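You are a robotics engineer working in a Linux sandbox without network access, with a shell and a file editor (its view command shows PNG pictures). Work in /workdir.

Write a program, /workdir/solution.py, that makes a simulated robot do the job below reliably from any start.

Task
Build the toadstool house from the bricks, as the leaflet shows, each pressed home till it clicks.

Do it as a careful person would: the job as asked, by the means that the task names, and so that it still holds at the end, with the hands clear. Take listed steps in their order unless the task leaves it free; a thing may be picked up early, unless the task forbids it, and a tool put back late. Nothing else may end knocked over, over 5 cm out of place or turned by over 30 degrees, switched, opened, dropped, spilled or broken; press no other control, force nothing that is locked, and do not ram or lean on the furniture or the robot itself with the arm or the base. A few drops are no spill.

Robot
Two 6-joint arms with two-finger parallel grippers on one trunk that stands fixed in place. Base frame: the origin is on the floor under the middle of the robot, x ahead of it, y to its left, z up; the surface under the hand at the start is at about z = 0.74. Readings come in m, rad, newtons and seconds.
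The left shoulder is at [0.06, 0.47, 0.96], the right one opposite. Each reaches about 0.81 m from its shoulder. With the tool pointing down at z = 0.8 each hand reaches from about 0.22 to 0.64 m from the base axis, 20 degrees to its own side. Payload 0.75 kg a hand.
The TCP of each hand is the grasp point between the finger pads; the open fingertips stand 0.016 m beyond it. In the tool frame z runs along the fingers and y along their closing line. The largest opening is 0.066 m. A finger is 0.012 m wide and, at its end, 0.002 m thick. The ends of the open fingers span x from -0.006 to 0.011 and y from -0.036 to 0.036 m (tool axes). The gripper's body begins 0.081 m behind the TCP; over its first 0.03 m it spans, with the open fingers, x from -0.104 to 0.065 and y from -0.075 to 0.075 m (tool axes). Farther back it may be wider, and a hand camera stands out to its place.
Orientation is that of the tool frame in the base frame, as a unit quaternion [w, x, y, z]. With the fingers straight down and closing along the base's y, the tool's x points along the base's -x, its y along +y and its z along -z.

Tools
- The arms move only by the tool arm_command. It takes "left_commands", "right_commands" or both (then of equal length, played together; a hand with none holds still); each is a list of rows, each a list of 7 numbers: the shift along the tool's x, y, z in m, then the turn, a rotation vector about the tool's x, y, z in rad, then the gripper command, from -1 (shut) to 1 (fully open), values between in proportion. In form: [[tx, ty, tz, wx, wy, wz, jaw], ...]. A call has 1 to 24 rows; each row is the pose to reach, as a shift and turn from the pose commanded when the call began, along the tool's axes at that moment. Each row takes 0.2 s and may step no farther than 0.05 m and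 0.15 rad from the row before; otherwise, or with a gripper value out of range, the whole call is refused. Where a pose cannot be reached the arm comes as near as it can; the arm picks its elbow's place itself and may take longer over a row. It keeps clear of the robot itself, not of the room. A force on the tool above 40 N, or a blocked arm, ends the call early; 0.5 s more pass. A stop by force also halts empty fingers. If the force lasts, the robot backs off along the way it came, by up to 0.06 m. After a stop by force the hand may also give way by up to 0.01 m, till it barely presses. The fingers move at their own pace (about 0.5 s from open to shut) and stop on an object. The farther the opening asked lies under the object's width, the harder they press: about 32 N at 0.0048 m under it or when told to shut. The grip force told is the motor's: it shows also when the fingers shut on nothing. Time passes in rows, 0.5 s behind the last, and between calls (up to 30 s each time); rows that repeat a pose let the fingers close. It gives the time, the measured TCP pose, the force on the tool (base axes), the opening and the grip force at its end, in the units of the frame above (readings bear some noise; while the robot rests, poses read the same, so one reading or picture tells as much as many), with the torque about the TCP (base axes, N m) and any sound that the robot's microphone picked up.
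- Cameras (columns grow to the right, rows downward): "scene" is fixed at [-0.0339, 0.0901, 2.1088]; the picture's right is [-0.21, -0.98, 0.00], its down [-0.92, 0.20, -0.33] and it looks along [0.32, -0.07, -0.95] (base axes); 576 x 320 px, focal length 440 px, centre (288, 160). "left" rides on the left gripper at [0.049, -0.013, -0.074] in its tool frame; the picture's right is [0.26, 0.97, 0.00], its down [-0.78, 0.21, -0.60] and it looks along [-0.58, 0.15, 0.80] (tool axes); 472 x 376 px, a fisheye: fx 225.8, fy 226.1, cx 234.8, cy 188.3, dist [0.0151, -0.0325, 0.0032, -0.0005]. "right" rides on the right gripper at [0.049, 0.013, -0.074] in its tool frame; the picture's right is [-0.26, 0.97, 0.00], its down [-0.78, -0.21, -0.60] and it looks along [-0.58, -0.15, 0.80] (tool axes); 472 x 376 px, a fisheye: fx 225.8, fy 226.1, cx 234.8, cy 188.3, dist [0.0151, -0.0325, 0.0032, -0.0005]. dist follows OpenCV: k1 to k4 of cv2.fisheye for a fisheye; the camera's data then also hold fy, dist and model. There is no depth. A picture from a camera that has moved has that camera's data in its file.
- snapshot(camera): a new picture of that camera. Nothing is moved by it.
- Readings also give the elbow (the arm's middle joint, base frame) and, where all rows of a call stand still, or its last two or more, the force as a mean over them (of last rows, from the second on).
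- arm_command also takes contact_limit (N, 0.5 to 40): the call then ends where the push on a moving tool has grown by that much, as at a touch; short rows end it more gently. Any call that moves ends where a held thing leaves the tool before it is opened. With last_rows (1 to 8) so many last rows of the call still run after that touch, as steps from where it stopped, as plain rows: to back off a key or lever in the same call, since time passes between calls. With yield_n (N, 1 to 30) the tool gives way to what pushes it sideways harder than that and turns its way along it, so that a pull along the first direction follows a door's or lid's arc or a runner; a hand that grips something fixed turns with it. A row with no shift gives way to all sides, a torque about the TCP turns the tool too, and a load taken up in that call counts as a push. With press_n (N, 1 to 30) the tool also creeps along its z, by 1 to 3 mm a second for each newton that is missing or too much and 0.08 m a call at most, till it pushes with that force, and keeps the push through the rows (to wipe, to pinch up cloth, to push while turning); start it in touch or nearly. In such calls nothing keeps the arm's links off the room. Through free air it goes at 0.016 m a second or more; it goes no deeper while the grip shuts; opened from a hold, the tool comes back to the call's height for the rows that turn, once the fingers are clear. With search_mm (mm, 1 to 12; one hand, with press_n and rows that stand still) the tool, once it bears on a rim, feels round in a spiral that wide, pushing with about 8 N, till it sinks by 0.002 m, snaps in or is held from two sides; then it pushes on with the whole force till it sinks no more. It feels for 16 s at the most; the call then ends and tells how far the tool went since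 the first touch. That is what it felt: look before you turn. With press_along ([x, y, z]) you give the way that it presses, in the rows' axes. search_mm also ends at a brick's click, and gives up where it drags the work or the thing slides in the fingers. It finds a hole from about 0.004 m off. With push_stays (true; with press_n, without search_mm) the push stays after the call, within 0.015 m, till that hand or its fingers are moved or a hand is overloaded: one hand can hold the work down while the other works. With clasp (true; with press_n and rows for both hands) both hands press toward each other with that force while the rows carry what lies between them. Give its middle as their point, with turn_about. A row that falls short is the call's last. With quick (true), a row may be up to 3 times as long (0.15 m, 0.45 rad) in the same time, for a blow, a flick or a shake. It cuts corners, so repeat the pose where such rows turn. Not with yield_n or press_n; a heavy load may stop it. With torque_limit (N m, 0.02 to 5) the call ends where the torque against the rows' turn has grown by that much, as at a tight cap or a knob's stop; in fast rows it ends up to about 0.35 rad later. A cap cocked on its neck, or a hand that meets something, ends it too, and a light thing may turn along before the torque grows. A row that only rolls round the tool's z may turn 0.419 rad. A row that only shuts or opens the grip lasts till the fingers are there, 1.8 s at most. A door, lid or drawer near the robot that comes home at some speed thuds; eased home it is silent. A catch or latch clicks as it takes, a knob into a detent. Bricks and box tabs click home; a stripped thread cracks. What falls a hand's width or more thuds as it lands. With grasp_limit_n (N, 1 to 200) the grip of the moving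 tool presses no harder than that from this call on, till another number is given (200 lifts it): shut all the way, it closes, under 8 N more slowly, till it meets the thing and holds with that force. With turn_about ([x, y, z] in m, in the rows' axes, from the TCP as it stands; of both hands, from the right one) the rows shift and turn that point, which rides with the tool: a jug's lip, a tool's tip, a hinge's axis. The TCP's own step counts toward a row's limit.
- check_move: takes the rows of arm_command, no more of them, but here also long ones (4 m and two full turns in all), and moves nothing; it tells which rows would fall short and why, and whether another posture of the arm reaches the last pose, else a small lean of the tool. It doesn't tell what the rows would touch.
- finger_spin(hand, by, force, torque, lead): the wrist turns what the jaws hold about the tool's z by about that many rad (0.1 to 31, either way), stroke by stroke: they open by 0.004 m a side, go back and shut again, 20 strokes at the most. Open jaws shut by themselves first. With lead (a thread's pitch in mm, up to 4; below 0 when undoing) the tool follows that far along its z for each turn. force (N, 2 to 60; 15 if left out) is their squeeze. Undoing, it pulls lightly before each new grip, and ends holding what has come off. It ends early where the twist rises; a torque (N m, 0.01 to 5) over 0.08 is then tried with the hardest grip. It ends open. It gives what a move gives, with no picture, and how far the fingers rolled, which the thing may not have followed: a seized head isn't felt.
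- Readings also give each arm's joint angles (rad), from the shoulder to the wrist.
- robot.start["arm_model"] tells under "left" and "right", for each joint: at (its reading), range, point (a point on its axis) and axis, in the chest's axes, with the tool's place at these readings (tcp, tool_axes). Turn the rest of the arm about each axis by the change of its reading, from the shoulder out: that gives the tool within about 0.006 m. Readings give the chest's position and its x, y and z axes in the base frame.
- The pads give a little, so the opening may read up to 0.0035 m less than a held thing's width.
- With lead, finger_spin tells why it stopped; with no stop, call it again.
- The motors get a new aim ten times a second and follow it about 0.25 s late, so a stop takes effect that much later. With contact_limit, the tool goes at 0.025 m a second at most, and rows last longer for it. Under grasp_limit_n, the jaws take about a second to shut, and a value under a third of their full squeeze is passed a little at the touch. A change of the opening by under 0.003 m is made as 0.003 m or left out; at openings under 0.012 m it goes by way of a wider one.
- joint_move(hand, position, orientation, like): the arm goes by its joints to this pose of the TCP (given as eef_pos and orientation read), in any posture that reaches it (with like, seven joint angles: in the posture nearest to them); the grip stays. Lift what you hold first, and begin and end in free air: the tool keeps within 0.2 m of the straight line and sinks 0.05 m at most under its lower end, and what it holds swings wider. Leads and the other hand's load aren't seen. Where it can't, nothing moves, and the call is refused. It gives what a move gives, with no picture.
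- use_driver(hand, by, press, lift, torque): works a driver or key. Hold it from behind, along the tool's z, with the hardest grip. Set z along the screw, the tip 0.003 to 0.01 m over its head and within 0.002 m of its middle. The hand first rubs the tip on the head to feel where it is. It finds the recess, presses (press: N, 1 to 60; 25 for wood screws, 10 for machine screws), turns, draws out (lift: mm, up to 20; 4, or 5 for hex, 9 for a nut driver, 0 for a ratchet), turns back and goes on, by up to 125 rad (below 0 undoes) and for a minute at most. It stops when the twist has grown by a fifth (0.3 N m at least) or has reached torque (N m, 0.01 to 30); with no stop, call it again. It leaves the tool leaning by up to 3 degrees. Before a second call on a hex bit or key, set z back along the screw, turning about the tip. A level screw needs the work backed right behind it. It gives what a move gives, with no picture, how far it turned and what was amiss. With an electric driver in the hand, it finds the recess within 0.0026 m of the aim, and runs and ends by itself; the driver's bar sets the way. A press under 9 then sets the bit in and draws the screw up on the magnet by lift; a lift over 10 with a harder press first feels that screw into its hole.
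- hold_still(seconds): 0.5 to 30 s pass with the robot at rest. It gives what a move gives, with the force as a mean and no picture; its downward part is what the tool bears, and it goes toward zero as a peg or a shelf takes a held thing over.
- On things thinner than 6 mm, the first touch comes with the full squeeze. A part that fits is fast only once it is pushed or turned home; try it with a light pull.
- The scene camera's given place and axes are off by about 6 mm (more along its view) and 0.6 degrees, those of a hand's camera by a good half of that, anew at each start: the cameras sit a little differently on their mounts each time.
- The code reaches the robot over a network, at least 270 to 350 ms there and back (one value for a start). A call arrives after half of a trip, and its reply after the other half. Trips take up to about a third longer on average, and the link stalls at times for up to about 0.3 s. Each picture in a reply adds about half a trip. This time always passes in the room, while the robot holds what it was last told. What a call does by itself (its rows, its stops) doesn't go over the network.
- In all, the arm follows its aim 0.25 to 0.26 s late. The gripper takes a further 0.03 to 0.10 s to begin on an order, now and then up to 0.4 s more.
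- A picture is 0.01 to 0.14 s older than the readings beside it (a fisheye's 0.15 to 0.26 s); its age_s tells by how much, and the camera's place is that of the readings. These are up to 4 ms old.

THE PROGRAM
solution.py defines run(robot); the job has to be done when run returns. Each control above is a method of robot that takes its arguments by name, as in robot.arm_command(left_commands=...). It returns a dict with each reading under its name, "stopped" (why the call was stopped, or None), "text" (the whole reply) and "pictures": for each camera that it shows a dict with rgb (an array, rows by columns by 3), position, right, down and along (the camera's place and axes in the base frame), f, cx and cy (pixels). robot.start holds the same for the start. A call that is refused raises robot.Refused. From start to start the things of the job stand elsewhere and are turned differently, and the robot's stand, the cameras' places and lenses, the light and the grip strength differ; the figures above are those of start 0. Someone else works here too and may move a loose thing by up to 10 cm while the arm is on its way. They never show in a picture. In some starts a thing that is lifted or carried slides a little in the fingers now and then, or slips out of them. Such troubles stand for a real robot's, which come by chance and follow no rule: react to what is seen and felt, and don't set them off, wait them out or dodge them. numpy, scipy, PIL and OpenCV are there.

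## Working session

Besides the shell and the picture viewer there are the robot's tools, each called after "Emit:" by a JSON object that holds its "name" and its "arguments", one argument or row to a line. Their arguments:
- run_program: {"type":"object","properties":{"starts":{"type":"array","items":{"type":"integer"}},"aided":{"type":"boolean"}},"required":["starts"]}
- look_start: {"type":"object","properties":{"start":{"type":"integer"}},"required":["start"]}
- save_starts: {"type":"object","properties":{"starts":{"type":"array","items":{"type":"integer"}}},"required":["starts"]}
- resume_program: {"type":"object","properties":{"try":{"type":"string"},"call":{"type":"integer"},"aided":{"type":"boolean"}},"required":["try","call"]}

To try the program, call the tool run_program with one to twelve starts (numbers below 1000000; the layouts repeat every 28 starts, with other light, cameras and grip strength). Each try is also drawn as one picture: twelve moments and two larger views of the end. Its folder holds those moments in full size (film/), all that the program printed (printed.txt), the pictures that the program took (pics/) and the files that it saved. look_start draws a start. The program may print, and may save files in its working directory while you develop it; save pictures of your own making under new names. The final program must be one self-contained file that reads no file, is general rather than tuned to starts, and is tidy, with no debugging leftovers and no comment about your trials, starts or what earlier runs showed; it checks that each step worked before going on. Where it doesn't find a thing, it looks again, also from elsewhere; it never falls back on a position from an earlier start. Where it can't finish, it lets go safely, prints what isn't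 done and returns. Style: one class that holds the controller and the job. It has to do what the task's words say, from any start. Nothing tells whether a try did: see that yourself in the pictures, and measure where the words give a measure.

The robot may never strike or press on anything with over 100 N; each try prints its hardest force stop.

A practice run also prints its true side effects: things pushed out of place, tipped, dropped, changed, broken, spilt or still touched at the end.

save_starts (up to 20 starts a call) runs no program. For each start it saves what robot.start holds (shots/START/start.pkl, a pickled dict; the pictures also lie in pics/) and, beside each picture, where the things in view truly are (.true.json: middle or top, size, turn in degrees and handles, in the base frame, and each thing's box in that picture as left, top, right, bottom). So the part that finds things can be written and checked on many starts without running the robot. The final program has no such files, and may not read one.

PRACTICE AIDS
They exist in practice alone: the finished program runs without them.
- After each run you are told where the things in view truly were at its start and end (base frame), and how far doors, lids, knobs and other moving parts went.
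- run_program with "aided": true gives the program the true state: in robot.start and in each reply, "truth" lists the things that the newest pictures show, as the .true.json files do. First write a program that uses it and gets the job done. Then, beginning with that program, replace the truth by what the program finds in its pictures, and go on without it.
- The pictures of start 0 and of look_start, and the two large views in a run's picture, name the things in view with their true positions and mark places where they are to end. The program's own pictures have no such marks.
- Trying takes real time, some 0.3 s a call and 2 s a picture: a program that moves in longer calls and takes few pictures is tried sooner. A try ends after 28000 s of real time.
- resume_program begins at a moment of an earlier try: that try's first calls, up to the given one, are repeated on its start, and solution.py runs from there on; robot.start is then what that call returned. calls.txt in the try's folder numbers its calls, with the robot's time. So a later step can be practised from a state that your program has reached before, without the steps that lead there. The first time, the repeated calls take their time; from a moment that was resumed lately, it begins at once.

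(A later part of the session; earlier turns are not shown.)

```bash
cd /workdir && cat src/c_vision.py src/d_arm.py src/e_room.py
```

```text
# ---------------------------------------------------------------- pictures

HUES = {"red": (0, 26), "orange": (-49, 20), "yellow": (-86, 17), "green": (-153, 35), "blue": (122, 35)}
COLOURS = list(HUES) + ["white"]


def given_pose(picture):
    u, _, v = np.linalg.svd(np.stack([picture["right"], picture["down"], picture["along"]], 1))
    return pose(u @ v, picture["position"])


def project(view, points):
    lens, local = view.lens, apply(inverse(view.pose), points)
    if "dist" not in lens:
        return local[..., :2] / local[..., 2:] * lens["f"] + (lens["cx"], lens["cy"])
    radius = np.hypot(local[..., 0], local[..., 1]) + 1e-12
    angle = np.arctan2(radius, local[..., 2])
    scale = angle * np.polyval(np.r_[lens["dist"][::-1], 1], np.minimum(angle, 1.5) ** 2) / radius
    return local[..., :2] * scale[..., None] * (lens["f"], lens["fy"]) + (lens["cx"], lens["cy"])


def unproject(view, pixels, height):
    """Where the sight lines of the pixels meet the level plane at this height."""
    lens = view.lens
    flat = (np.asarray(pixels, float) - (lens["cx"], lens["cy"])) / (lens["f"], lens.get("fy", lens["f"]))
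    way = np.concatenate([flat, np.ones_like(flat[..., :1])], -1)
    if "dist" in lens:
        angle = radius = norm(flat, axis=-1, keepdims=True) + 1e-12
        for _ in range(5):
            angle = np.minimum(radius / np.polyval(np.r_[lens["dist"][::-1], 1], angle ** 2), 1.5)
        way = np.concatenate([flat / radius * np.sin(angle), np.cos(angle)], -1)
    way = way @ view.pose[:3, :3].T
    return view.pose[:3, 3] + way * (height - view.pose[2, 3]) / np.minimum(way[..., 2:], -1e-3)


def lookup(layer, pixels):
    rows = np.clip(pixels[..., 1] + 0.5, 0, layer.shape[0] - 1).astype(int)
    return layer[rows, np.clip(pixels[..., 0] + 0.5, 0, layer.shape[1] - 1).astype(int)]


def make_view(picture, camera=None):
    """A picture with its camera's pose, the parts of it that the robot covers, and its colour and edge layers."""
    view = Record(lens=picture, pose=given_pose(picture) if camera is None else camera)
    image = view.image = cv2.GaussianBlur(picture["rgb"].astype(np.float32), (0, 0), 0.7)
    top, low = image.max(2), image.min(2)
    pixels = grid(np.arange(image.shape[1], step=4), np.arange(image.shape[0], step=4))
    floor = unproject(view, pixels, TABLE)
    plain = lookup((low > 70) & (low > 0.5 * top), pixels)
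    work = plain & (np.abs(floor[:, :2] - (0.43, 0.03)) < (0.17, 0.5)).all(1)
    table = view.table = np.median(lookup(image, pixels[work if work.sum() > 200 else plain | ~plain.any()]), 0) + 1
    dark = (top < min(105, 0.52 * table.max())) & (top - low < 14 + 0.15 * top)
    dark = cv2.morphologyEx(dark.astype(np.uint8), cv2.MORPH_OPEN, np.ones((3, 3), np.uint8))
    _, labels, stats, _ = cv2.connectedComponentsWithStats(dark)
    robot = (stats[:, 4] > 600)[labels] & (labels > 0)
    view.clear = cv2.dilate(robot.astype(np.uint8), np.ones((7, 7), np.uint8)) == 0
    view.clear[:3] = view.clear[-3:] = view.clear[:, :3] = view.clear[:, -3:] = False
    logs = np.log(image / table + 0.06)
    redness, blueness = logs[..., 0] - logs[..., 1], logs[..., 2] - logs[..., 1]
    chroma, hue = np.hypot(redness, blueness), np.degrees(np.arctan2(blueness, redness))
    strong = np.clip((chroma - 0.3) / 0.25, 0, 1)
    layers = [strong * (np.abs((hue - middle + 180) % 360 - 180) < half) for middle, half in HUES.values()]
    view.pale = (0.9 * blueness - 0.4 * redness) * (1 - strong)
    layers.append(np.clip(view.pale / 0.11, 0, 1))
    view.colours = np.stack(layers, 2).astype(np.float32)
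    gx, gy = (cv2.Sobel(image, cv2.CV_32F, *order) / 8 for order in ((1, 0), (0, 1)))
    power = (gx * gx + gy * gy).sum(2, keepdims=True)
    view.grain = np.stack([(gx * gx - gy * gy).sum(2), 2 * (gx * gy).sum(2)], 2) / (power + 5.0 ** 2)
    return view


def unhidden(view, points, solids, through=False):
    keep = np.ones(len(points), bool)
    for kind, frame in solids:
        keep[keep] = ~hides(SHAPES[kind], frame, points[keep], view.pose[:3, 3], through)
    return keep


def visible_edges(view, parts, frame, others, masked=True):
    """Rows of point, direction and role, in the frame's axes, of the parts' edges that the camera can see."""
    edges = np.vstack([np.c_[apply(p.pose, e[:, :3]), e[:, 3:6] @ p.pose[:3, :3].T, e[:, 6]]
                       for p in parts for e in [SHAPES[p.kind].edges]])
    if masked:
        edges = edges[lookup(view.clear, project(view, apply(frame, edges[:, :3])))]
    return edges[unhidden(view, apply(frame, edges[:, :3]), [(p.kind, frame @ p.pose) for p in parts] + list(others))]


def across(view, frame, edges):
    """The edge samples in the room and in the picture, and their normals there (inward on a circle)."""
    points = apply(frame, edges[:, :3])
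    pixels = project(view, points)
    along = project(view, points + 1e-4 * edges[:, 3:6] @ frame[:3, :3].T) - pixels
    return points, pixels, along[:, ::-1] * (1, -1) / (norm(along, axis=1, keepdims=True) + 1e-12)


def edge_offsets(view, pixels, normals, roles, reach):
    """How far along its normal each sample's edge lies in the picture, and how much to trust that."""
    steps = span(reach + 0.5, 0.5)
    at = (pixels[:, None] + steps[:, None] * normals[:, None]).astype(np.float32)
    profile = cv2.remap(view.image, at[..., 0], at[..., 1], cv2.INTER_LINEAR, borderMode=cv2.BORDER_REPLICATE)
    slope, steps = profile[:, 2:] - profile[:, :-2], steps[1:-1]
    signed = slope.sum(2) / np.sqrt(3) * np.where(roles == HOLE, -1, 1)[:, None]
    power = np.where(roles[:, None] == EDGE, norm(slope, axis=2), signed.clip(0))
    left, middle, right = power[:, :-2], power[:, 1:-1], power[:, 2:]
    merit = ((middle >= left) & (middle > right)) * np.sqrt(middle) * np.exp(-0.72 * (steps[1:-1] / reach) ** 2)
    best = (np.arange(len(pixels)), merit.argmax(1))
    left, middle, right = left[best], middle[best], right[best]
    offsets = steps[1:-1][best[1]] + 0.25 * (left - right) / np.minimum(left - 2 * middle + right, -1e-6)
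    return offsets.clip(-reach, reach), (merit[best] > 0) * middle ** 2 / (middle ** 2 + 8.0 ** 2)


def fit_edges(view, edges_at, frame, spread, reaches=(4, 3, 2, 2, 1.5)):
    """Moves the frame till its edges lie on those of the picture; spread is its doubt along and about its axes."""
    start, edges = frame, None
    axes = np.kron(np.eye(2), start[:3, :3])
    prior = axes @ np.diag(np.asarray(spread, float) ** -2) @ axes.T
    for index, reach in enumerate(reaches):
        edges = edges_at(frame) if index % 2 == 0 else edges
        if len(edges) < 12:
            return Record(pose=start, match=0.0, count=0, information=np.zeros((6, 6)))
        points, pixels, normals = across(view, frame, edges)
        offsets, trust = edge_offsets(view, pixels, normals, edges[:, 6], reach)
        rates = np.stack([((project(view, points + 1e-5 * d) - pixels) * normals).sum(1) * 1e5 for d in np.eye(3)], 1)
        rates = np.c_[rates, np.cross(points - frame[:3, 3], rates)]
        step = np.zeros(6)
        for power in (1, 1, 2, 2):
            weights = trust / (1 + ((offsets - rates @ step) / (0.25 * reach)) ** 2) ** power
            information = rates.T @ (rates * weights[:, None])
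            step = np.linalg.solve(information + prior, rates.T @ (weights * offsets) - prior @ gap(frame, start))
        frame = nudged(frame, step)
    match = float(np.mean(trust * (np.abs(offsets - rates @ step) < 0.8)))
    return Record(pose=frame, match=match, count=len(edges), information=information)


def colour_samples(view, parts, frame, others):
    """Points, in the frame's axes, that should show a part's colour (weight above 0) or should not (below 0)."""
    points, colours, weights = [], [], []
    solids = [(p.kind, frame @ p.pose) for p in parts]
    for index, part in enumerate(parts):
        shape = SHAPES[part.kind]
        rest = solids[:index] + solids[index + 1:] + list(others)
        inner, ring = apply(part.pose, shape.inner), apply(part.pose, shape.ring)
        inner = inner[unhidden(view, apply(frame, inner), rest)]
        ring = ring[unhidden(view, apply(frame, ring), solids + list(others), through=True)]
        for chosen, sign in ((inner, 1.0), (ring, -1.0)):
            points.append(chosen)
            colours += [COLOURS.index(part.colour)] * len(chosen)
            weights += [sign] * len(chosen)
    return np.vstack(points), np.array(colours, int), np.array(weights)


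def colour_score(view, samples, frame, moves):
    """For each shift of the frame: the share of right colour within the outline, less that just outside it."""
    points, colours, signs = samples
    pixels = project(view, apply(frame, points) + moves[:, None])
    shown = np.take_along_axis(lookup(view.colours, pixels), colours[None, :, None], 2)[..., 0]
    clear = lookup(view.clear, pixels)
    inside, outside = (((shown * clear) @ side) / np.maximum(clear @ side, 0.35 * side.sum() + 1)
                       for side in (1.0 * (signs > 0), 1.0 * (signs < 0)))
    return inside - outside


def thinned(count, most):
    return np.random.default_rng(0).permutation(count)[:most]


def search(view, parts, guess, reach, yaws, others=(), keep=2):
    """The likeliest frames within reach of the guess, turned by any of the yaws, by colour and run of the edges."""
    step = max(0.002, reach / 12)
    moves = grid(span(reach, step), span(reach, step), [0])
    blur = 0.5 * step * view.lens["f"] / norm(guess[:3, 3] - view.pose[:3, 3])
    grain = cv2.GaussianBlur(view.grain * view.clear[..., None], (0, 0), max(blur, 0.5))
    found = []
    for yaw in yaws:
        frame = pose(rot_z(yaw) @ guess[:3, :3], guess[:3, 3])
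        edges = visible_edges(view, parts, frame, others, masked=False)
        points, _, normals = across(view, frame, edges[thinned(len(edges), 260)])
        doubled = np.c_[normals[:, 0] ** 2 - normals[:, 1] ** 2, 2 * normals.prod(1)]
        score = (lookup(grain, project(view, points + moves[:, None])) * doubled).sum(2).mean(1)
        samples = colour_samples(view, parts, frame, others)
        score += 0.6 * colour_score(view, [s[thinned(len(s), 260)] for s in samples], frame, moves)
        found += [(score[i], moves[i], yaw) for i in np.argsort(-score)[:12]]
    best = []
    for _, move, yaw in sorted(found, key=lambda entry: -entry[0]):
        if len(best) < keep and all(norm(move - m) > 3 * step or abs(yaw - y) > 0.4 for m, y in best):
            best.append((move, yaw))
    return [pose(rot_z(yaw) @ guess[:3, :3], guess[:3, 3] + move) for move, yaw in best]


def locate(view, parts, guesses, spread, others=(), masked=True):
    """The best fit of the parts from any of the guesses; its merit joins the edges' and the colours' match."""
    def edges_at(frame):
        return visible_edges(view, parts, frame, others, masked)

    fits = [fit_edges(view, edges_at, guess, spread, (5, 4, 3, 3, 2, 2, 1.5)) for guess in guesses]
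    for fit in fits:
        fit.colour = colour_score(view, colour_samples(view, parts, fit.pose, others), fit.pose, np.zeros((1, 3)))[0]
        fit.merit = fit.match + 0.5 * fit.colour
    return max(fits, key=lambda fit: fit.merit)


def part(kind, colour, frame=np.eye(4)):
    return Record(kind=kind, colour=colour, pose=frame)


# ---------------------------------------------------------------- the arms

SIDE = {"left": 1, "right": -1}
SHOULDER = {hand: np.array([0.06, 0.47 * side, 0.96]) for hand, side in SIDE.items()}
PARKED = {hand: pose(DOWN, (0.3, 0.47 * side, 1.0)) for hand, side in SIDE.items()}
UPPER_ARM, FOREARM, HAND = np.array([0.0595, 0, 0.3]), 0.3, 0.1997
JOINT_LOW = np.array([-3.05, -1.815, 0.035, -3.05, -1.83, -3.05])
JOINT_HIGH = np.array([3.05, 1.2217, 3.1, 3.05, 2.199, 3.05])


def chain(hand, q):
    """The tool's frame at the joint angles (waist, shoulder, elbow, roll, wrist, spin), and its Jacobian."""
    waist = rot_z(q[0])
    elbow = SHOULDER[hand] + waist @ rot_y(q[1]) @ UPPER_ARM
    forearm = waist @ rot_y(q[1] + q[2])
    wrist = elbow + FOREARM * forearm[:, 2]
    rolled = forearm @ rot_z(q[3])
    tool = rolled @ rot_y(q[4]) @ rot_z(q[5])
    tip = wrist + HAND * tool[:, 2]
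    axes = np.array([UP, waist[:, 1], waist[:, 1], forearm[:, 2], rolled[:, 1], tool[:, 2]])
    levers = tip - np.array([SHOULDER[hand], SHOULDER[hand], elbow, wrist, wrist, wrist])
    return pose(tool, tip), np.c_[np.cross(axes, levers), axes].T


def joints_for(hand, tool):
    """The joint angles, elbow up, for this frame of the tool; out of reach, the arm is stretched toward it."""
    wrist = tool[:3, 3] - HAND * tool[:3, 2] - SHOULDER[hand]
    upper, crank = norm(UPPER_ARM), np.arctan2(UPPER_ARM[0], UPPER_ARM[2])
    cosine = (wrist @ wrist - upper ** 2 - FOREARM ** 2) / (2 * upper * FOREARM)
    bend, waist = np.arccos(np.clip(cosine, -1, 0.99)), np.arctan2(wrist[1], wrist[0])
    rise = np.arctan2(norm(wrist[:2]), wrist[2]) - np.arctan2(FOREARM * np.sin(bend), upper + FOREARM * np.cos(bend))
    rest = (rot_z(waist) @ rot_y(rise + bend)).T @ tool[:3, :3]
    return np.array([waist, rise - crank, bend + crank, np.arctan2(rest[1, 2], rest[0, 2]),
                     np.arccos(np.clip(rest[2, 2], -1, 1)), np.arctan2(rest[2, 1], -rest[2, 0])])


def joint_margin(hand, tool):
    """How far, in rad, the joints stay from their ends, from a stretched elbow and from a straight wrist."""
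    q = joints_for(hand, tool)
    return min((q - JOINT_LOW).min(), (JOINT_HIGH - q).min(), q[2] - 0.4, q[4] - 0.15, 1.9 - abs(q[3]))


def reading_pose(reading, hand):
    rotation = Rotation.from_quat(np.roll(reading[hand + "_orientation"], -1)).as_matrix()
    return pose(rotation, reading[hand + "_eef_pos"])


# The open fingers' tips in the tool's frame: the outline that the hand's camera sees of each.
FINGERTIP = np.array([[10.9, 43.6, 1], [9.05, 33, 16], [-1.25, 33, 16], [-6.6, 34.4, 1]]) / 1000


def camera_mount(picture, tool):
    """The camera's frame in the tool's, corrected by where the open fingertips show in its picture."""
    view, edges = make_view(picture), []
    for side in (-1, 1):
        corners = (FINGERTIP * (1, side, 1))[::-side]
        edges += [np.r_[a + (b - a) * t, (b - a) / norm(b - a), STUD]
                  for a, b in zip(corners, corners[1:]) for t in np.linspace(0.15, 0.85, 8)]
    edges = np.array(edges)
    moves = grid(span(0.009, 0.001), span(0.009, 0.001), span(0.008, 0.002))
    normals = across(view, tool, edges)[2]
    pixels = project(view, apply(tool, edges[:, :3] + moves[:, None]))
    brightness = view.image.max(2)
    contrast = (lookup(brightness, pixels + 2 * normals) - lookup(brightness, pixels - 2 * normals)).clip(-30, 50)
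    start = tool @ shift(*moves[contrast.mean(1).argmax()])
    seen = fit_edges(view, lambda _: edges, start, [0.006] * 3 + [1e-5] * 3, (3, 2.5, 2, 2)).pose
    return inverse(seen) @ view.pose


# The joints' stiffness in N m/rad, and how far a joint's aim leads it when it moves back or forth, in rad.
STIFFNESS = np.array([43, 265, 227, 10, 37, 10])


def leads(hand, q):
    reach = norm(chain(hand, q)[0][:2, 3] - SHOULDER[hand][:2])
    return np.array([[-2.6, -8 - 66 * reach, -12, -0.5, -6.5, -3.6], [2.3, 5 - 20 * reach, 3.5, 1.0, 1.8, 2.2]]) / 1000


# How far an arm may truly be from its readings: joint offsets, sag with reach, the tool's seat, and a local rest.
ARM_DOUBT = np.array([0.02] + [0.03] * 7 + [0.002] * 3 + [0.007] * 3 + [0.0007] * 3 + [0.003] * 3)
LOCAL = slice(14, 20)


def true_tool(hand, q, errors):
    reach = norm(chain(hand, q)[0][:2, 3] - SHOULDER[hand][:2]) - 0.5
    tool = chain(hand, q + errors[:6] + reach * np.r_[0, errors[6:8], 0, 0, 0])[0]
    return nudged(tool @ nudged(np.eye(4), errors[8:14]), errors[LOCAL])


def grasp_frame(x, y, tips, heading, lean):
    """The tool over a point, fingers leaning toward the heading, with their lowest corner at the height tips."""
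    tool = pose(rot_z(heading) @ rot_y(-lean) @ DOWN)
    pad, corner = apply(tool, [(0.002, 0, 0.011), (0.009, 0, 0.016)])
    return shift(x - pad[0], y - pad[1], tips - corner[2]) @ tool


# ---------------------------------------------------------------- the room

CELL = 0.002
CELLS = grid(np.arange(-0.8, 0.8, CELL), np.arange(0, 1.1, CELL))[:, ::-1].reshape(800, 550, 2)
SHEET, SHEET_LEAN = np.array([0.425, 0.30]), np.radians(30)

# The gripper's body, its camera and what lies behind them, as points in the tool's frame.
BODY = np.vstack([grid(np.linspace(-0.104, 0.065, 9), np.linspace(-0.075, 0.075, 8), [-0.078]),
                  grid([0.04, 0.055, 0.07], span(0.03, 0.015), [-0.069]), grid([0.085], span(0.03, 0.015), [-0.09]),
                  grid(np.linspace(-0.13, 0.08, 8), span(0.06, 0.03), [-0.14]), grid(*[span(0.05, 0.025)] * 2, [-0.2])])


def cell_of(points):
    return (points[..., :2] - CELLS[0, 0]) / CELL


def hand_points(opening):
    across_, out, side, back = grid(np.linspace(0, 1, 4), [0, 0.5, 1], [-1, 1], np.linspace(0, 0.31, 10) ** 2).T
    x = (1 - across_) * (-0.002 - 0.36 * back) + across_ * (0.009 + 0.13 * back)
    y = side * (opening / 2 + out * np.minimum(0.003 + 0.6 * back, 0.042))
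    return np.vstack([np.c_[x, y, 0.016 - back], BODY])


def clearance(heights, hand, tool, points):
    """How high the points that ride with the tool, and the forearm, stay above the map of heights."""
    wrist = tool[:3, 3] - HAND * tool[:3, 2]
    forearm = wrist + np.outer(np.linspace(0, 0.4, 10), (SHOULDER[hand] - wrist) * (1, 1, 0)) - 0.05 * UP
    points = np.vstack([apply(tool, points), forearm])
    return (points[:, 2] - lookup(heights, cell_of(points))).min()


def height_map(ground, solids, margin):
    """The heights of the ground and the solids on it, each grown sideways by the margin."""
    heights = ground.copy()
    for kind, frame in sorted(solids, key=lambda solid: apply(solid[1], SHAPES[solid[0]].corners)[:, 2].max()):
        corners = apply(frame, SHAPES[kind].corners)
        cv2.fillConvexPoly(heights, cv2.convexHull(cell_of(corners).round().astype(np.int32)), corners[:, 2].max())
    size = 2 * round(margin / CELL) + 1
    return cv2.dilate(np.maximum(heights, ground), cv2.getStructuringElement(cv2.MORPH_ELLIPSE, (size, size)))


def on_sheet(flat):
    """Points of the leaflet, given from its middle, in the frame of its lower edge."""
    up = flat[:, 1] + SHEET[1] / 2
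    return np.c_[up * np.sin(SHEET_LEAN), flat[:, 0], up * np.cos(SHEET_LEAN)]


def ground_with(leaflet):
    behind, aside = np.moveaxis((CELLS - leaflet[:2, 3]) @ leaflet[:2, :2], 2, 0) + [[[0.008]], [[0]]]
    under = (behind > 0) & (behind < 0.35) & (np.abs(aside) < SHEET[0] / 2 + 0.012)
    return (TABLE + under * np.minimum(0.01 + behind / np.tan(SHEET_LEAN), 0.275)).astype(np.float32)


def find_leaflet(view):
    """The frame of the leaflet's lower edge: a sheet full of print, lighter than what lies round it."""
    grey = view.image.min(2)
    paper = cv2.morphologyEx(grey, cv2.MORPH_CLOSE, np.ones((27, 27), np.uint8))
    ink = cv2.GaussianBlur(((grey < 0.65 * paper) & view.clear).astype(np.float32), (0, 0), 4).clip(0, 0.2) - 0.06
    light = cv2.GaussianBlur(np.log(view.image[..., 2] + 20), (0, 0), 1)
    flat = grid(span(0.25, 0.025), span(0.175, 0.025))
    beyond = (np.abs(flat) - SHEET / 2).max(1)
    points, signs = on_sheet(flat), 1.0 * (beyond < -0.014) - (beyond > 0.004)
    border = grid(np.linspace(-1, 1, 20), [-1, 1])
    rims = [on_sheet(np.vstack([border, border[:, ::-1]]) * (SHEET / 2 + out)) for out in (-0.006, 0.006)]
    best = on_table((0.7, 0.05), 0)
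    for reach, step, swing, weight in ((0.36, 0.02, 0.8, 0), (0.05, 0.005, 0.24, 1.5), (0.008, 0.002, 0.03, 1.5)):
        moves, found = grid(span(reach, step), span(reach, step), [0]), []
        for frame in (best @ pose(rot_z(yaw)) for yaw in span(swing, swing / 8)):
            face, inner, outer = (project(view, apply(frame, p) + moves[:, None]) for p in (points, *rims))
            edge = (lookup(light, inner) - lookup(light, outer)).clip(-0.15, 0.15)
            score = lookup(ink * view.clear, face) @ signs
            score += weight * (edge * lookup(view.clear, inner) * lookup(view.clear, outer)).sum(1)
            found.append((score.max(), shift(*moves[score.argmax()]) @ frame))
        score, best = max(found, key=lambda entry: entry[0])
    return best if score > 15 else None
```

```bash
cd /workdir && cat src/f_find.py src/g_plan.py
```

```text
# ---------------------------------------------------------------- finding bricks

NEAR = 0.30


def outline(view, points, grow=0):
    """The part of the picture that a convex body with these corners covers."""
    a, b = np.triu_indices(len(points), 1)
    points = np.vstack([points[a] + t * (points[b] - points[a]) for t in np.linspace(0, 1, 5)])
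    mask = np.zeros(view.clear.shape, np.uint8)
    points = points[apply(inverse(view.pose), points)[:, 2] > 0.01]
    if len(points):
        hull = cv2.convexHull(project(view, points).round().astype(np.int32))
        cv2.fillConvexPoly(mask, hull, 1)
        cv2.polylines(mask, [hull], True, 1, 2 * grow + 1)
    return mask > 0


def patches(view, covered, reach):
    """Colour, place and area of each brick-sized patch within reach of the camera."""
    floor = np.dstack([CELLS[::2, ::2], np.full(CELLS[::2, ::2].shape[:2], TABLE + 0.012)])
    pixels = project(view, floor)
    ahead = apply(inverse(view.pose), floor)
    free = lookup(view.clear & ~covered, pixels) & (ahead[..., 2] > 0.3 * norm(ahead, axis=2))
    free &= (norm(ahead, axis=2) < reach + 0.06) & (np.abs(floor[..., :2] - (0.5, 0)) < (0.33, 0.68)).all(2)
    coloured = cv2.dilate(view.colours[..., :-1].max(2), np.ones((5, 5))) > 0.3
    usual = cv2.medianBlur((128 + 300 * view.pale).clip(0, 255).astype(np.uint8), 91) / 300 - 128 / 300
    white = (cv2.GaussianBlur(view.pale, (0, 0), 1) > usual.clip(-0.08, 0.04) + 0.06) & ~coloured
    found = []
    for index, colour in enumerate(COLOURS):
        mask = (lookup(white if colour == "white" else view.colours[..., index] > 0.5, pixels) & free).astype(np.uint8)
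        for operation in (cv2.MORPH_CLOSE, cv2.MORPH_OPEN):
            mask = cv2.morphologyEx(mask, operation, np.ones((3, 3), np.uint8))
        _, _, stats, middles = cv2.connectedComponentsWithStats(mask)
        for cells, middle in zip(stats[1:, 4], middles[1:]):
            place, area = np.r_[CELLS[0, 0] + 2 * CELL * middle, TABLE], cells * (2 * CELL) ** 2
            if 0.0005 < area < (0.02 if colour == "green" else 0.009) and norm(place - view.pose[:3, 3]) < reach:
                found.append(Record(colour=colour, place=place, area=area))
    return found


def share_shown(view, parts, frame):
    """How much of the parts' outline lies in the clear part of the picture."""
    return lookup(view.clear, project(view, apply(frame, SHAPES[parts[0].kind].ring))).mean()


def dark_holes(view, shape, frame):
    """The count of the studs whose holes show dark, less that of the studs that show none."""
    angles = np.arange(8) * np.pi / 4
    tops, rim = shape.studs + STUD_H * UP, 0.0043 * np.c_[np.cos(angles), np.sin(angles), 0 * angles]
    holes, rims, grey = project(view, apply(frame, tops)), project(view, apply(frame, tops[:, None] + rim)), view.image.sum(2)
    contrast = 1 - lookup(grey, holes) / (np.median(lookup(grey, rims), 1) + 1)
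    return (np.clip(contrast / 0.06, 0, 2) - 1) @ lookup(view.clear, holes)


def identify(view, parts, place, others):
    """The best fit of the parts, turned any way, near this place, with the evidence that it is they."""
    shape = SHAPES[parts[0].kind]
    yaws = np.arange(0, (shape.period if len(parts) == 1 else 2 * np.pi) - 0.01, np.pi / (12 if shape.half[0] < 0.04 else 20))
    guesses = search(view, parts, on_table(place, 0), 0.007 + 0.35 * shape.half[0], yaws, others)
    fit = locate(view, parts, guesses, [0.01, 0.01, 0.003, 0.03, 0.03, 0.2], others)
    fit.parts = parts
    fit.evidence = fit.count * (fit.match - 0.4) + 100 * fit.colour + 10 * dark_holes(view, shape, fit.pose)
    return fit


def convincing(parts, fit):
    return fit.count > 40 and fit.match > 0.38 and fit.colour > (0.3 if any(p.colour == "white" for p in parts) else 0.75)


# ---------------------------------------------------------------- the leaflet's steps

# The round bricks go in beside the finished house: the hand leans away from it, turned and tilted by so much.
ROUND_WAYS = [(0.7, 0.47), (0.35, 0.47), (0.0, 0.5), (-0.25, 0.61)]


def make_step(colour, kind, column, level, row=3.5):
    """A brick with its middle at this column and row of the base plate; slopes fall away from the house's middle."""
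    place = ((column - 3.5) * PITCH, (row - 2.5) * PITCH, PLATE_H + level * BRICK_H)
    step, ways = part(kind, colour, pose(rot_z(np.pi * (column < 3.5)), place)), [(0, 0), (np.pi, 0)]
    if kind == "round":
        ways = [(np.sign(place[0]) * (np.pi / 2 + inward), lean) for inward, lean in ROUND_WAYS]
    step.grasps = [grasp_frame(0, 0, finger_height(kind), heading, lean) for heading, lean in ways]
    return step


def finger_height(kind):
    return 0.001 if kind == "flat" else 0.0065


STEPS = [make_step(*entry) for entry in (
    ("white", "2x2", 1.5, 0), ("white", "2x2", 5.5, 0), ("yellow", "2x2", 1.5, 1), ("yellow", "2x2", 5.5, 1),
    ("white", "arch", 3.5, 2), ("red", "2x4", 1.5, 3), ("red", "2x4", 5.5, 3),
    ("white", "2x2", 2.5, 4), ("red", "2x2", 4.5, 4), ("red", "slope", 0.5, 4), ("red", "slope", 6.5, 4),
    ("red", "2x2", 3.5, 5), ("red", "slope", 1.5, 5), ("white", "slope", 5.5, 5), ("red", "flat", 3.5, 6),
    ("orange", "round", 0.5, 0, 0.5), ("blue", "round", 6.5, 0, 0.5))]
BASE = part("base", "green")


def alike(a, b):
    return (a.kind, a.colour) == (b.kind, b.colour)


def heading_to(hand, point):
    return np.arctan2(point[1] - SHOULDER[hand][1], point[0] - SHOULDER[hand][0])


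def reach_to(hand, points):
    return norm(np.asarray(points)[..., :2] - SHOULDER[hand][:2], axis=-1)


def twins(kind, frame):
    """All frames in which the brick looks the same."""
    return [frame @ pose(rot_z(yaw)) for yaw in np.arange(0, 6.2, SHAPES[kind].period)]


def between(a, b, count):
    return [nudged(a, t * gap(b, a)) for t in np.linspace(0, 1, count)]


def opening_for(hand, tool, heights):
    """The widest opening at which the hand can come to this pose round a brick, or 0."""
    if joint_margin(hand, tool) > 0:
        for opening in (0.048, 0.042, 0.038):
            points = hand_points(opening)
            if min(clearance(heights, hand, tool @ shift(z=-back), points) for back in (0, 0.02)) > 0:
                return opening
    return 0


def ways_to_take(hand, kind, frame, heights):
    """The grasps, in the brick's frame, by which the hand can take it by its sides, the upright ones first."""
    shape, far = SHAPES[kind], reach_to(hand, frame[:3, 3])
    for lean in (0, 0.2, 0.38, 0.54, 0.68):
        for x in {0, (PITCH - shape.half[0]).round(3) * (lean > 0.5)}:
            for yaw in np.arange(0, 6.2, min(shape.period, np.pi)) if far + x < 0.61 + 0.2 * lean else ():
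                grasp = pose(rot_z(yaw)) @ grasp_frame(x, 0, finger_height(kind), 0, lean)
                if opening_for(hand, frame @ grasp, heights):
                    yield Record(lean=lean, frame=grasp)


def house_solids(site, steps):
    return [(step.kind, site @ step.pose) for step in steps]


def building_grasp(hand, site, step):
    """The step's grasp that leaves the joints room and leans least across the arm, and that room."""
    def room(grasp):
        tool = site @ step.pose @ grasp
        margin = min(joint_margin(hand, tool), joint_margin(hand, shift(z=0.03) @ tool), 0.2)
        return margin, -round(abs(rot_z(heading_to(hand, tool[:3, 3]))[:, 1] @ tool[:3, 2]), 3)

    grasp = max(step.grasps, key=room)
    return grasp, room(grasp)[0]


def can_build(hand, site, steps, ground, margin):
    """Whether the hand reaches the steps on a base plate at this site, with the leaflet out of the way."""
    return all(room > margin and clearance(ground, hand, site @ step.pose @ grasp, hand_points(0.048)) > 0.01
               for step in steps for grasp, room in [building_grasp(hand, site, step)])
```

```bash
cd /workdir && cat src/k_control.py
```

```text
class Builder:
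    """The controller of both arms, what it knows of the table, and the job."""

    def __init__(self, robot):
        self.robot, self.reading = robot, robot.start
        self.state, self.doubt = np.zeros(2 * len(ARM_DOUBT)), np.diag(np.tile(ARM_DOUBT, 2) ** 2)
        self.arms = {hand: Record(aim=None, opening=WIDE, seen_at=self.joints(hand), mount=None, load=None, anchored=False,
                                  slots=np.arange(len(ARM_DOUBT)) + index * len(ARM_DOUBT))
                     for index, hand in enumerate(SIDE)}
        self.things, self.leaflet = [], None
        self.house = self.new_thing([BASE], np.eye(4))
        self.ground = np.full(CELLS.shape[:2], TABLE, np.float32)
        self.hand, self.site, self.clicked = None, None, False
        self.spread = []

    # ------------------------------------------------------------ moving

    def command(self, control, **arguments):
        self.reading = control(**arguments)
        self.clicked |= "click" in str(self.reading.get("heard"))

    def joints(self, hand):
        side = -SIDE[hand]
        q = np.delete(self.reading[hand + "_joint angles"], 2) * (side, 1, 1, side, 1, side)
        tool, rates = chain(hand, q)
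        weights = np.array([5, 5, 5, 0.5, 0.5, 0.5])
        rates, rest = rates * weights[:, None], gap(reading_pose(self.reading, hand), tool) * weights
        return q + np.linalg.solve(rates.T @ rates + np.eye(6), rates.T @ rest)

    def tool(self, hand):
        return true_tool(hand, self.joints(hand), self.state[self.arms[hand].slots])

    def as_read(self, hand, target):
        """What the tool's pose reads when it truly is at the target."""
        errors, plain = self.state[self.arms[hand].slots], target
        for _ in range(3):
            q = joints_for(hand, plain)
            plain = nudged(target, gap(chain(hand, q)[0], true_tool(hand, q, errors)))
        return plain

    def anchor(self, hand):
        """Gives the arm an aim that is known exactly, where it stands in free air."""
        q, side = self.joints(hand), -SIDE[hand]
        q += leads(hand, q).mean(0)
        tool = chain(hand, q)[0]
        self.command(self.robot.joint_move, hand=hand, position=tool[:3, 3].tolist(),
                     orientation=np.roll(Rotation.from_matrix(tool[:3, :3]).as_quat(), 1).tolist(),
                     like=np.insert(q * (side, 1, 1, side, 1, side), 2, 0).tolist())
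        self.arms[hand].aim, self.arms[hand].anchored = q, True

    def send(self, hand, aims, opening=None):
        """Plays joint aims as rows."""
        arm = self.arms[hand]
        arm.opening = arm.opening if opening is None else opening
        aims, frames = list(aims), [chain(hand, arm.aim)[0]]
        while aims:
            frames, rows = frames[-1:], []
            while aims and len(rows) < 24:
                frame = chain(hand, aims[0])[0]
                step = gap(frame, frames[-1])
                if norm(step[:3]) > 0.049 or norm(step[3:]) > 0.148:
                    aims.insert(0, (aims[0] + arm.aim) / 2)
                    continue
                arm.aim, row = aims.pop(0), inverse(frames[0]) @ frame
                frames.append(frame)
                rows.append([*row[:3, 3].tolist(), *turn_of(row).tolist(), 2 * float(arm.opening) / WIDE - 1])
            self.command(self.robot.arm_command, **{hand + "_commands": rows})
            if self.reading["stopped"]:
                arm.aim, arm.anchored = self.joints(hand), False
                raise RuntimeError(f"the {hand} arm was stopped: {self.reading['stopped']}")

    def path(self, hand, targets):
        """Joint angles that take the tool from where it is through the targets on straight lines."""
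        path = [self.joints(hand)]
        for target in targets:
            goal = self.as_read(hand, target)
            start, change = path[-1], joints_for(hand, goal) - path[-1]
            begin = chain(hand, start)[0][:3, 3]
            for t in np.linspace(0, 1, 6 + int(norm(goal[:3, 3] - begin) / 0.025 + abs(change[5]) / 0.25))[1:]:
                q = start + t * change
                for _ in range(3 * (t < 1)):
                    tool, rates = chain(hand, q)
                    rates, error = rates[:3, :3], begin + t * (goal[:3, 3] - begin) - tool[:3, 3]
                    q[:3] += np.linalg.solve(rates.T @ rates + 0.001 * np.eye(3), rates.T @ error)
                path.append(q)
        return path

    def move(self, hand, *targets, pace=0.035, opening=None, push=0.0):
        """Takes the tool through the targets, each joint's aim leading it by its friction."""
        path = self.path(hand, targets)
        frames = [chain(hand, q)[0] for q in path]
        steps = np.array([gap(b, a) for a, b in zip(frames, frames[1:])])
        rows = np.r_[0, np.cumsum(np.maximum(norm(steps[:, :3], axis=1) / pace, norm(steps[:, 3:], axis=1) / 0.12))]
        times = rows[-1] - np.r_[0, 0.1, 0.4, np.arange(1, rows[-1])]
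        times = times[np.r_[True, times[1:] > 0]][::-1]
        last, aims = path[0], []
        back, forth = leads(hand, last)
        way = np.clip((self.arms[hand].aim - last - back) / (forth - back), 0.2, 0.8)
        for q in np.transpose([np.interp(times, rows, joint) for joint in np.transpose(path)]):
            moving = np.abs(q - last) > 0.001
            way, last = np.where(moving, q > last, way), np.where(moving, q, last)
            back, forth = leads(hand, q)
            aims.append(q + back + way * (forth - back) + self.strain(hand, q, push))
        self.send(hand, aims, opening)

    def travel(self, hand, target, opening=None):
        """Moves to the target high enough above all that is known, after the other arm has made room."""
        if target is not PARKED[hand]:
            self.park("left" if hand == "right" else "right")
        arm, start = self.arms[hand], self.tool(hand)
        heights, points = self.heights(0.012), self.riders(hand, max(arm.opening, opening or 0))
        for level in np.arange(min(start[2, 3], target[2, 3]), TABLE + 0.35, 0.015):
            ends = [shift(z=max(level - end[2, 3], 0)) @ end for end in (start, target)]
            path = self.path(hand, ends)[len(self.path(hand, ends[:1])) - 1:]
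            errors = self.state[arm.slots]
            if min(clearance(heights, hand, true_tool(hand, q, errors), points) for q in path) > 0.009:
                break
        if level > start[2, 3] + 0.002:
            self.move(hand, ends[0], pace=0.025)
        self.move(hand, ends[1], target, opening=opening)

    @staticmethod
    def strain(hand, q, push):
        """How far the aims must lead the joints for the tool to push straight down with this force."""
        return -push * chain(hand, q)[1][2] / STIFFNESS

    def rest(self, hand, opening=None):
        """Takes all push off the tool and leaves the joints where they are; then sets the fingers."""
        q, aim = self.joints(hand), self.arms[hand].aim
        easy = q + leads(hand, q).mean(0)
        if np.abs(self.strain(hand, q, 1) @ (aim - easy)) > 0.02 * np.abs(self.strain(hand, q, 1)).sum():
            self.send(hand, [(aim + easy) / 2, easy])
        if opening is not None:
            self.send(hand, [easy], opening)

    def settle(self, hand, held, goal, tolerance=0.00035):
        """Trims the wrist till the frame held, lowered by the shoulder alone, would land on the goal."""
        extra = np.zeros(3)
        for _ in range(8):
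            q = self.joints(hand)
            frame, rates = self.tool(hand) @ held, chain(hand, q)[1]
            rates[:3] += np.cross(rates[3:].T, frame[:3, 3] - self.tool(hand)[:3, 3]).T
            error = gap(goal, frame)
            lower = error[2] / rates[2, 1]
            error -= rates[:, 1] * lower
            rates -= np.outer(rates[:, 1], rates[2] / rates[2, 1])
            trims = np.linalg.solve(rates[[0, 1, 5], 3:], error[[0, 1, 5]])
            sizes = np.abs(trims) * np.r_[norm(rates[:2, 3:5], axis=0), 0.035]
            dbg('settle', np.round(error * U, 2), sizes * 1e3, (self.arms[hand].aim - q) * 1e3)
            if sizes.max() < tolerance:
                break
            back, forth = leads(hand, q)
            aim = q + (back + forth) / 2
            aim[1] = q[1] + forth[1] - 0.005
            if _ > 0:
                stuck = np.abs(q - before)[3:] < 0.001
                extra = np.where(stuck & (sizes > tolerance), extra + 0.002 * np.sign(trims), 0)
            aim[3:] = np.where(sizes > tolerance, q[3:] + trims + extra + np.where(trims > 0, forth[3:], back[3:]), aim[3:])
            before = q
            self.send(hand, [aim])
        return sizes.max() < 2 * tolerance

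    def lower(self, hand, drop, push):
        """Lowers the tool by the shoulder alone, so that the other joints stay trimmed, and on to a light push."""
        q = self.joints(hand)
        back, forth = leads(hand, q)
        start = q + (back + forth) / 2
        start[1] = q[1] + forth[1]
        end = start.copy()
        end[1] += self.strain(hand, q, push)[1] - drop / chain(hand, q)[1][2, 1]
        self.send(hand, np.linspace(start, end, 4)[1:])

    def press(self, hand, push):
        """Pushes straight down on what the tool already bears on."""
        q = self.joints(hand)
        back, forth = leads(hand, q)
        end = q + (back + forth) / 2 + self.strain(hand, q, push)
        end[1] += (forth - back)[1] / 2
        self.send(hand, np.linspace(self.arms[hand].aim, end, 4)[1:])

    # ------------------------------------------------------------ seeing

    def solids(self, *skipped):
        """The kind and frame of each part that stands on the table."""
        return [(p.kind, self.where(thing) @ p.pose) for thing in self.things
                if all(thing is not s for s in skipped) for p in thing.parts]

    def heights(self, margin, *skipped):
        return height_map(self.ground, self.solids(*skipped), margin)

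    def riders(self, hand, opening):
        """The points of the hand and its load in the tool's frame."""
        load = self.arms[hand].load
        held = [apply(load.held, SHAPES[load.parts[0].kind].edges[::3, :3])] if load else []
        return np.vstack([hand_points(2 * PITCH if load else opening)] + held)

    def look_at(self, point, distance=0.16, hand=None, swing=0.0):
        """A view of a point of the table from this far beyond the fingers, by the nearer hand unless one is named."""
        hand = hand or ("left" if point[1] > 0 else "right")
        heading = heading_to(hand, point)
        heights, points = self.heights(0.015), hand_points(WIDE)
        for back, lean in grid(distance + np.arange(0, 0.3, 0.04), np.arange(0, 0.9, 0.12)):
            tool = on_table(point, heading) @ pose(rot_y(-lean) @ rot_z(swing) @ DOWN) @ shift(z=-back)
            if joint_margin(hand, tool) > 0.1 and clearance(heights, hand, tool, points) > 0.02:
                self.travel(hand, tool, WIDE)
                break
        return self.look(hand)

    def picture(self, camera):
        reply = self.robot.snapshot(camera=camera)
        self.clicked |= "click" in str(reply.get("heard"))
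        return reply["pictures"][camera]

    def look(self, hand):
        """A view from the hand; the arm's local error is forgotten as far as it has moved since the last."""
        arm, q = self.arms[hand], self.joints(hand)
        kept = np.exp(-norm((q - arm.seen_at) * (1, 1, 1, 1, 1, 0.3)) / 0.5)
        local, arm.seen_at = arm.slots[LOCAL], q
        self.state[local] *= kept
        self.doubt[local] *= kept
        self.doubt[:, local] *= kept
        self.doubt[local, local] += (1.02 - kept ** 2) * ARM_DOUBT[LOCAL] ** 2
        view = make_view(self.picture(hand), self.tool(hand) @ arm.mount)
        view.hand, view.q = hand, q
        return view

    def new_thing(self, parts, frame):
        thing = Record(parts=parts, slots=len(self.state) + np.arange(3), held=None, sure=False, range=9.0)
        self.state, self.doubt = np.pad(self.state, (0, 3)), np.pad(self.doubt, (0, 3))
        self.put(thing, frame)
        return thing

    def put(self, thing, frame, doubt=0.02):
        self.state[thing.slots] = *frame[:2, 3], yaw_of(frame)
        self.loosen(thing, doubt)

    def loosen(self, thing, doubt):
        self.doubt[thing.slots, thing.slots] += (doubt * np.array([1, 1, 20])) ** 2

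    def where(self, thing):
        return on_table(self.state[thing.slots[:2]], self.state[thing.slots[2]])

    def sensitivity(self, view, thing, in_tool, state):
        """Where a frame that is seen from the tool lies, and how its gap to the thing changes with the state."""
        slots = self.arms[view.hand].slots
        seen, rates = true_tool(view.hand, view.q, state[slots]) @ in_tool, np.zeros((6, len(state)))
        rates[:, slots] = np.transpose([gap(seen, true_tool(view.hand, view.q, state[slots] + 1e-5 * d) @ in_tool) * 1e5
                                        for d in np.eye(len(slots))])
        rates[[0, 1, 5], thing.slots] = 1
        return seen, rates

    def weigh(self, view, thing, fit):
        """The arm's errors and the things' places as this fit would correct them, and how odd the fit is."""
        in_tool = self.arms[view.hand].mount @ inverse(view.pose) @ fit.pose
        noise = 4 * np.linalg.inv(fit.information + np.eye(6)) + np.diag([1e-8] * 3 + [1e-6] * 3)
        state = self.state
        for _ in range(2):
            seen, rates = self.sensitivity(view, thing, in_tool, state)
            surprise = gap(seen, on_table(state[thing.slots[:2]], state[thing.slots[2]])) + rates @ (state - self.state)
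            spread = rates @ self.doubt @ rates.T + noise
            gain = np.linalg.solve(spread, rates @ self.doubt).T
            state = self.state + gain @ surprise
        return Record(state=state, doubt=self.doubt - gain @ spread @ gain.T, surprise=surprise,
                      oddness=surprise @ np.linalg.solve(spread, surprise))

    def fuse(self, view, thing, fit):
        """Takes a fit into the map; one far from what was expected tells that the thing has been moved."""
        result, before = self.weigh(view, thing, fit), (self.state.copy(), self.doubt.copy())
        dbg('fuse', thing.parts[0].colour, thing.parts[0].kind, result.surprise * U, 'chi %.1f match %.2f col %.2f n %d' % (result.oddness, fit.match, fit.colour, fit.count))
        if result.oddness > 25:
            self.put(thing, fit.pose)
            result = self.weigh(view, thing, fit)
        if result.oddness > 50:
            self.state, self.doubt = before
            return False
        self.state, self.doubt = result.state, (result.doubt + result.doubt.T) / 2
        view.pose = true_tool(view.hand, view.q, self.state[self.arms[view.hand].slots]) @ self.arms[view.hand].mount
        return True

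    def around(self, view, thing):
        """The solids that may hide the thing from the view."""
        load, place = self.arms[view.hand].load, self.where(thing)[:3, 3]
        held = [(load.parts[0].kind, self.tool(view.hand) @ load.held)] if load else []
        return held + [solid for solid in self.solids(thing) if norm(solid[1][:2, 3] - place[:2]) < 0.08 + solid[1][2, 3] - TABLE]

    def track(self, view, thing):
        """Finds a known thing in the view about where it is expected."""
        guess, others = self.where(thing), self.around(view, thing)
        rates = self.sensitivity(view, thing, self.arms[view.hand].mount @ inverse(view.pose) @ guess, self.state)[1]
        sigma = np.sqrt(np.diag(rates @ self.doubt @ rates.T))
        guesses = search(view, thing.parts, guess, min(0.005 + 2.5 * norm(sigma[:2]), 0.035),
                         span(min(3 * sigma[5], 0.4), 0.1), others)
        fit = locate(view, thing.parts, [guess] + guesses, [0.01] * 3 + [0.06, 0.06, 0.1], others)
        if not convincing(thing.parts, fit): dbg('untracked', thing.parts[0].colour, thing.parts[0].kind, guess[:2, 3] * 1e3, 'match %.2f col %.2f n %d' % (fit.match, fit.colour, fit.count))
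        return convincing(thing.parts, fit) and self.fuse(view, thing, fit)

    def examine(self, view, thing, area=None):
        """Decides anew what the thing at this place is and how it is turned."""
        colour, place, others = thing.parts[0].colour, self.where(thing)[:3, 3], self.around(view, thing)
        kinds = sorted({step.kind for step in STEPS if step.colour == colour})
        kinds = [kind for kind in kinds if area is None or area > 2.4 * SHAPES[kind].half.prod() or len(kinds) == 1]
        choices = [thing.parts] if thing is self.house else [[part(kind, colour)] for kind in kinds]
        fits = [identify(view, parts, place, others) for parts in choices]
        before = self.where(thing)
        for fit in fits:
            if len(fit.parts) == 1:
                fit.pose = min(twins(fit.parts[0].kind, fit.pose), key=lambda frame: norm(gap(frame, before)))
            self.put(thing, fit.pose)
            fit.evidence -= self.weigh(view, thing, fit).oddness
        fits.sort(key=lambda fit: -fit.evidence)
        dbg('examine', colour, place[:2] * 1e3, [(f.parts[0].kind, round(f.evidence), round(f.match, 2), round(float(f.colour), 2)) for f in fits])
        if not fits or not convincing(fits[0].parts, fits[0]) or share_shown(view, fits[0].parts, fits[0].pose) < 0.6:
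            return False
        thing.parts, thing.range = fits[0].parts, norm(place - view.pose[:3, 3])
        thing.sure = share_shown(view, thing.parts, fits[0].pose) > 0.85 and all(
            fits[0].evidence > fit.evidence + 15 for fit in fits[1:])
        self.put(thing, fits[0].pose)
        return self.fuse(view, thing, fits[0])

    def forget(self, thing):
        self.things = [other for other in self.things if other is not thing]

    def unexplained(self, view, reach):
        """The patches of the view that are neither the leaflet nor a known thing."""
        covered = outline(view, apply(self.leaflet, on_sheet(grid([-1, 1], [-1, 1]) * (SHEET / 2 + 0.015))))
        for kind, frame in self.solids():
            covered |= outline(view, apply(frame, SHAPES[kind].corners), 2)
        return patches(view, covered, reach)

    def scan(self, view, target=None):
        """Brings the map up to date with all that the view shows from near by."""
        for thing in sorted(self.things, key=lambda t: norm(self.where(t)[:3, 3] - view.pose[:3, 3])):
            distance = norm(self.where(thing)[:3, 3] - view.pose[:3, 3])
            shown = share_shown(view, thing.parts, self.where(thing))
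            points = apply(self.where(thing), SHAPES[thing.parts[0].kind].studs)
            if thing is target or (distance < NEAR and shown > 0.8 and unhidden(view, points, self.around(view, thing)).all()):
                doubtful = thing is not self.house and (not thing.sure or (thing is target and distance < 0.75 * thing.range))
                if not (not doubtful and self.track(view, thing)) and not self.examine(view, thing):
                    dbg('forget', thing.parts[0].colour, thing.parts[0].kind)
                    self.forget(thing)
        tried = []
        while True:
            fresh = [p for p in self.unexplained(view, NEAR) if all(norm(p.place - place) > 0.015 for place in tried)
                     and not (p.colour == "green" and self.knows(self.house))]
            if not fresh:
                return
            patch = min(fresh, key=lambda p: (p.colour != "green", norm(p.place - view.pose[:3, 3])))
            thing = self.house if patch.colour == "green" else self.new_thing([part("2x2", patch.colour)], np.eye(4))
            tried.append(patch.place)
            self.put(thing, on_table(patch.place, 0))
            if self.examine(view, thing, patch.area):
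                self.things = [thing] + [other for other in self.things if other is self.house
                                         or norm(self.state[other.slots[:2]] - self.state[thing.slots[:2]]) > 0.028]

    def knows(self, thing):
        return any(thing is other for other in self.things)
```

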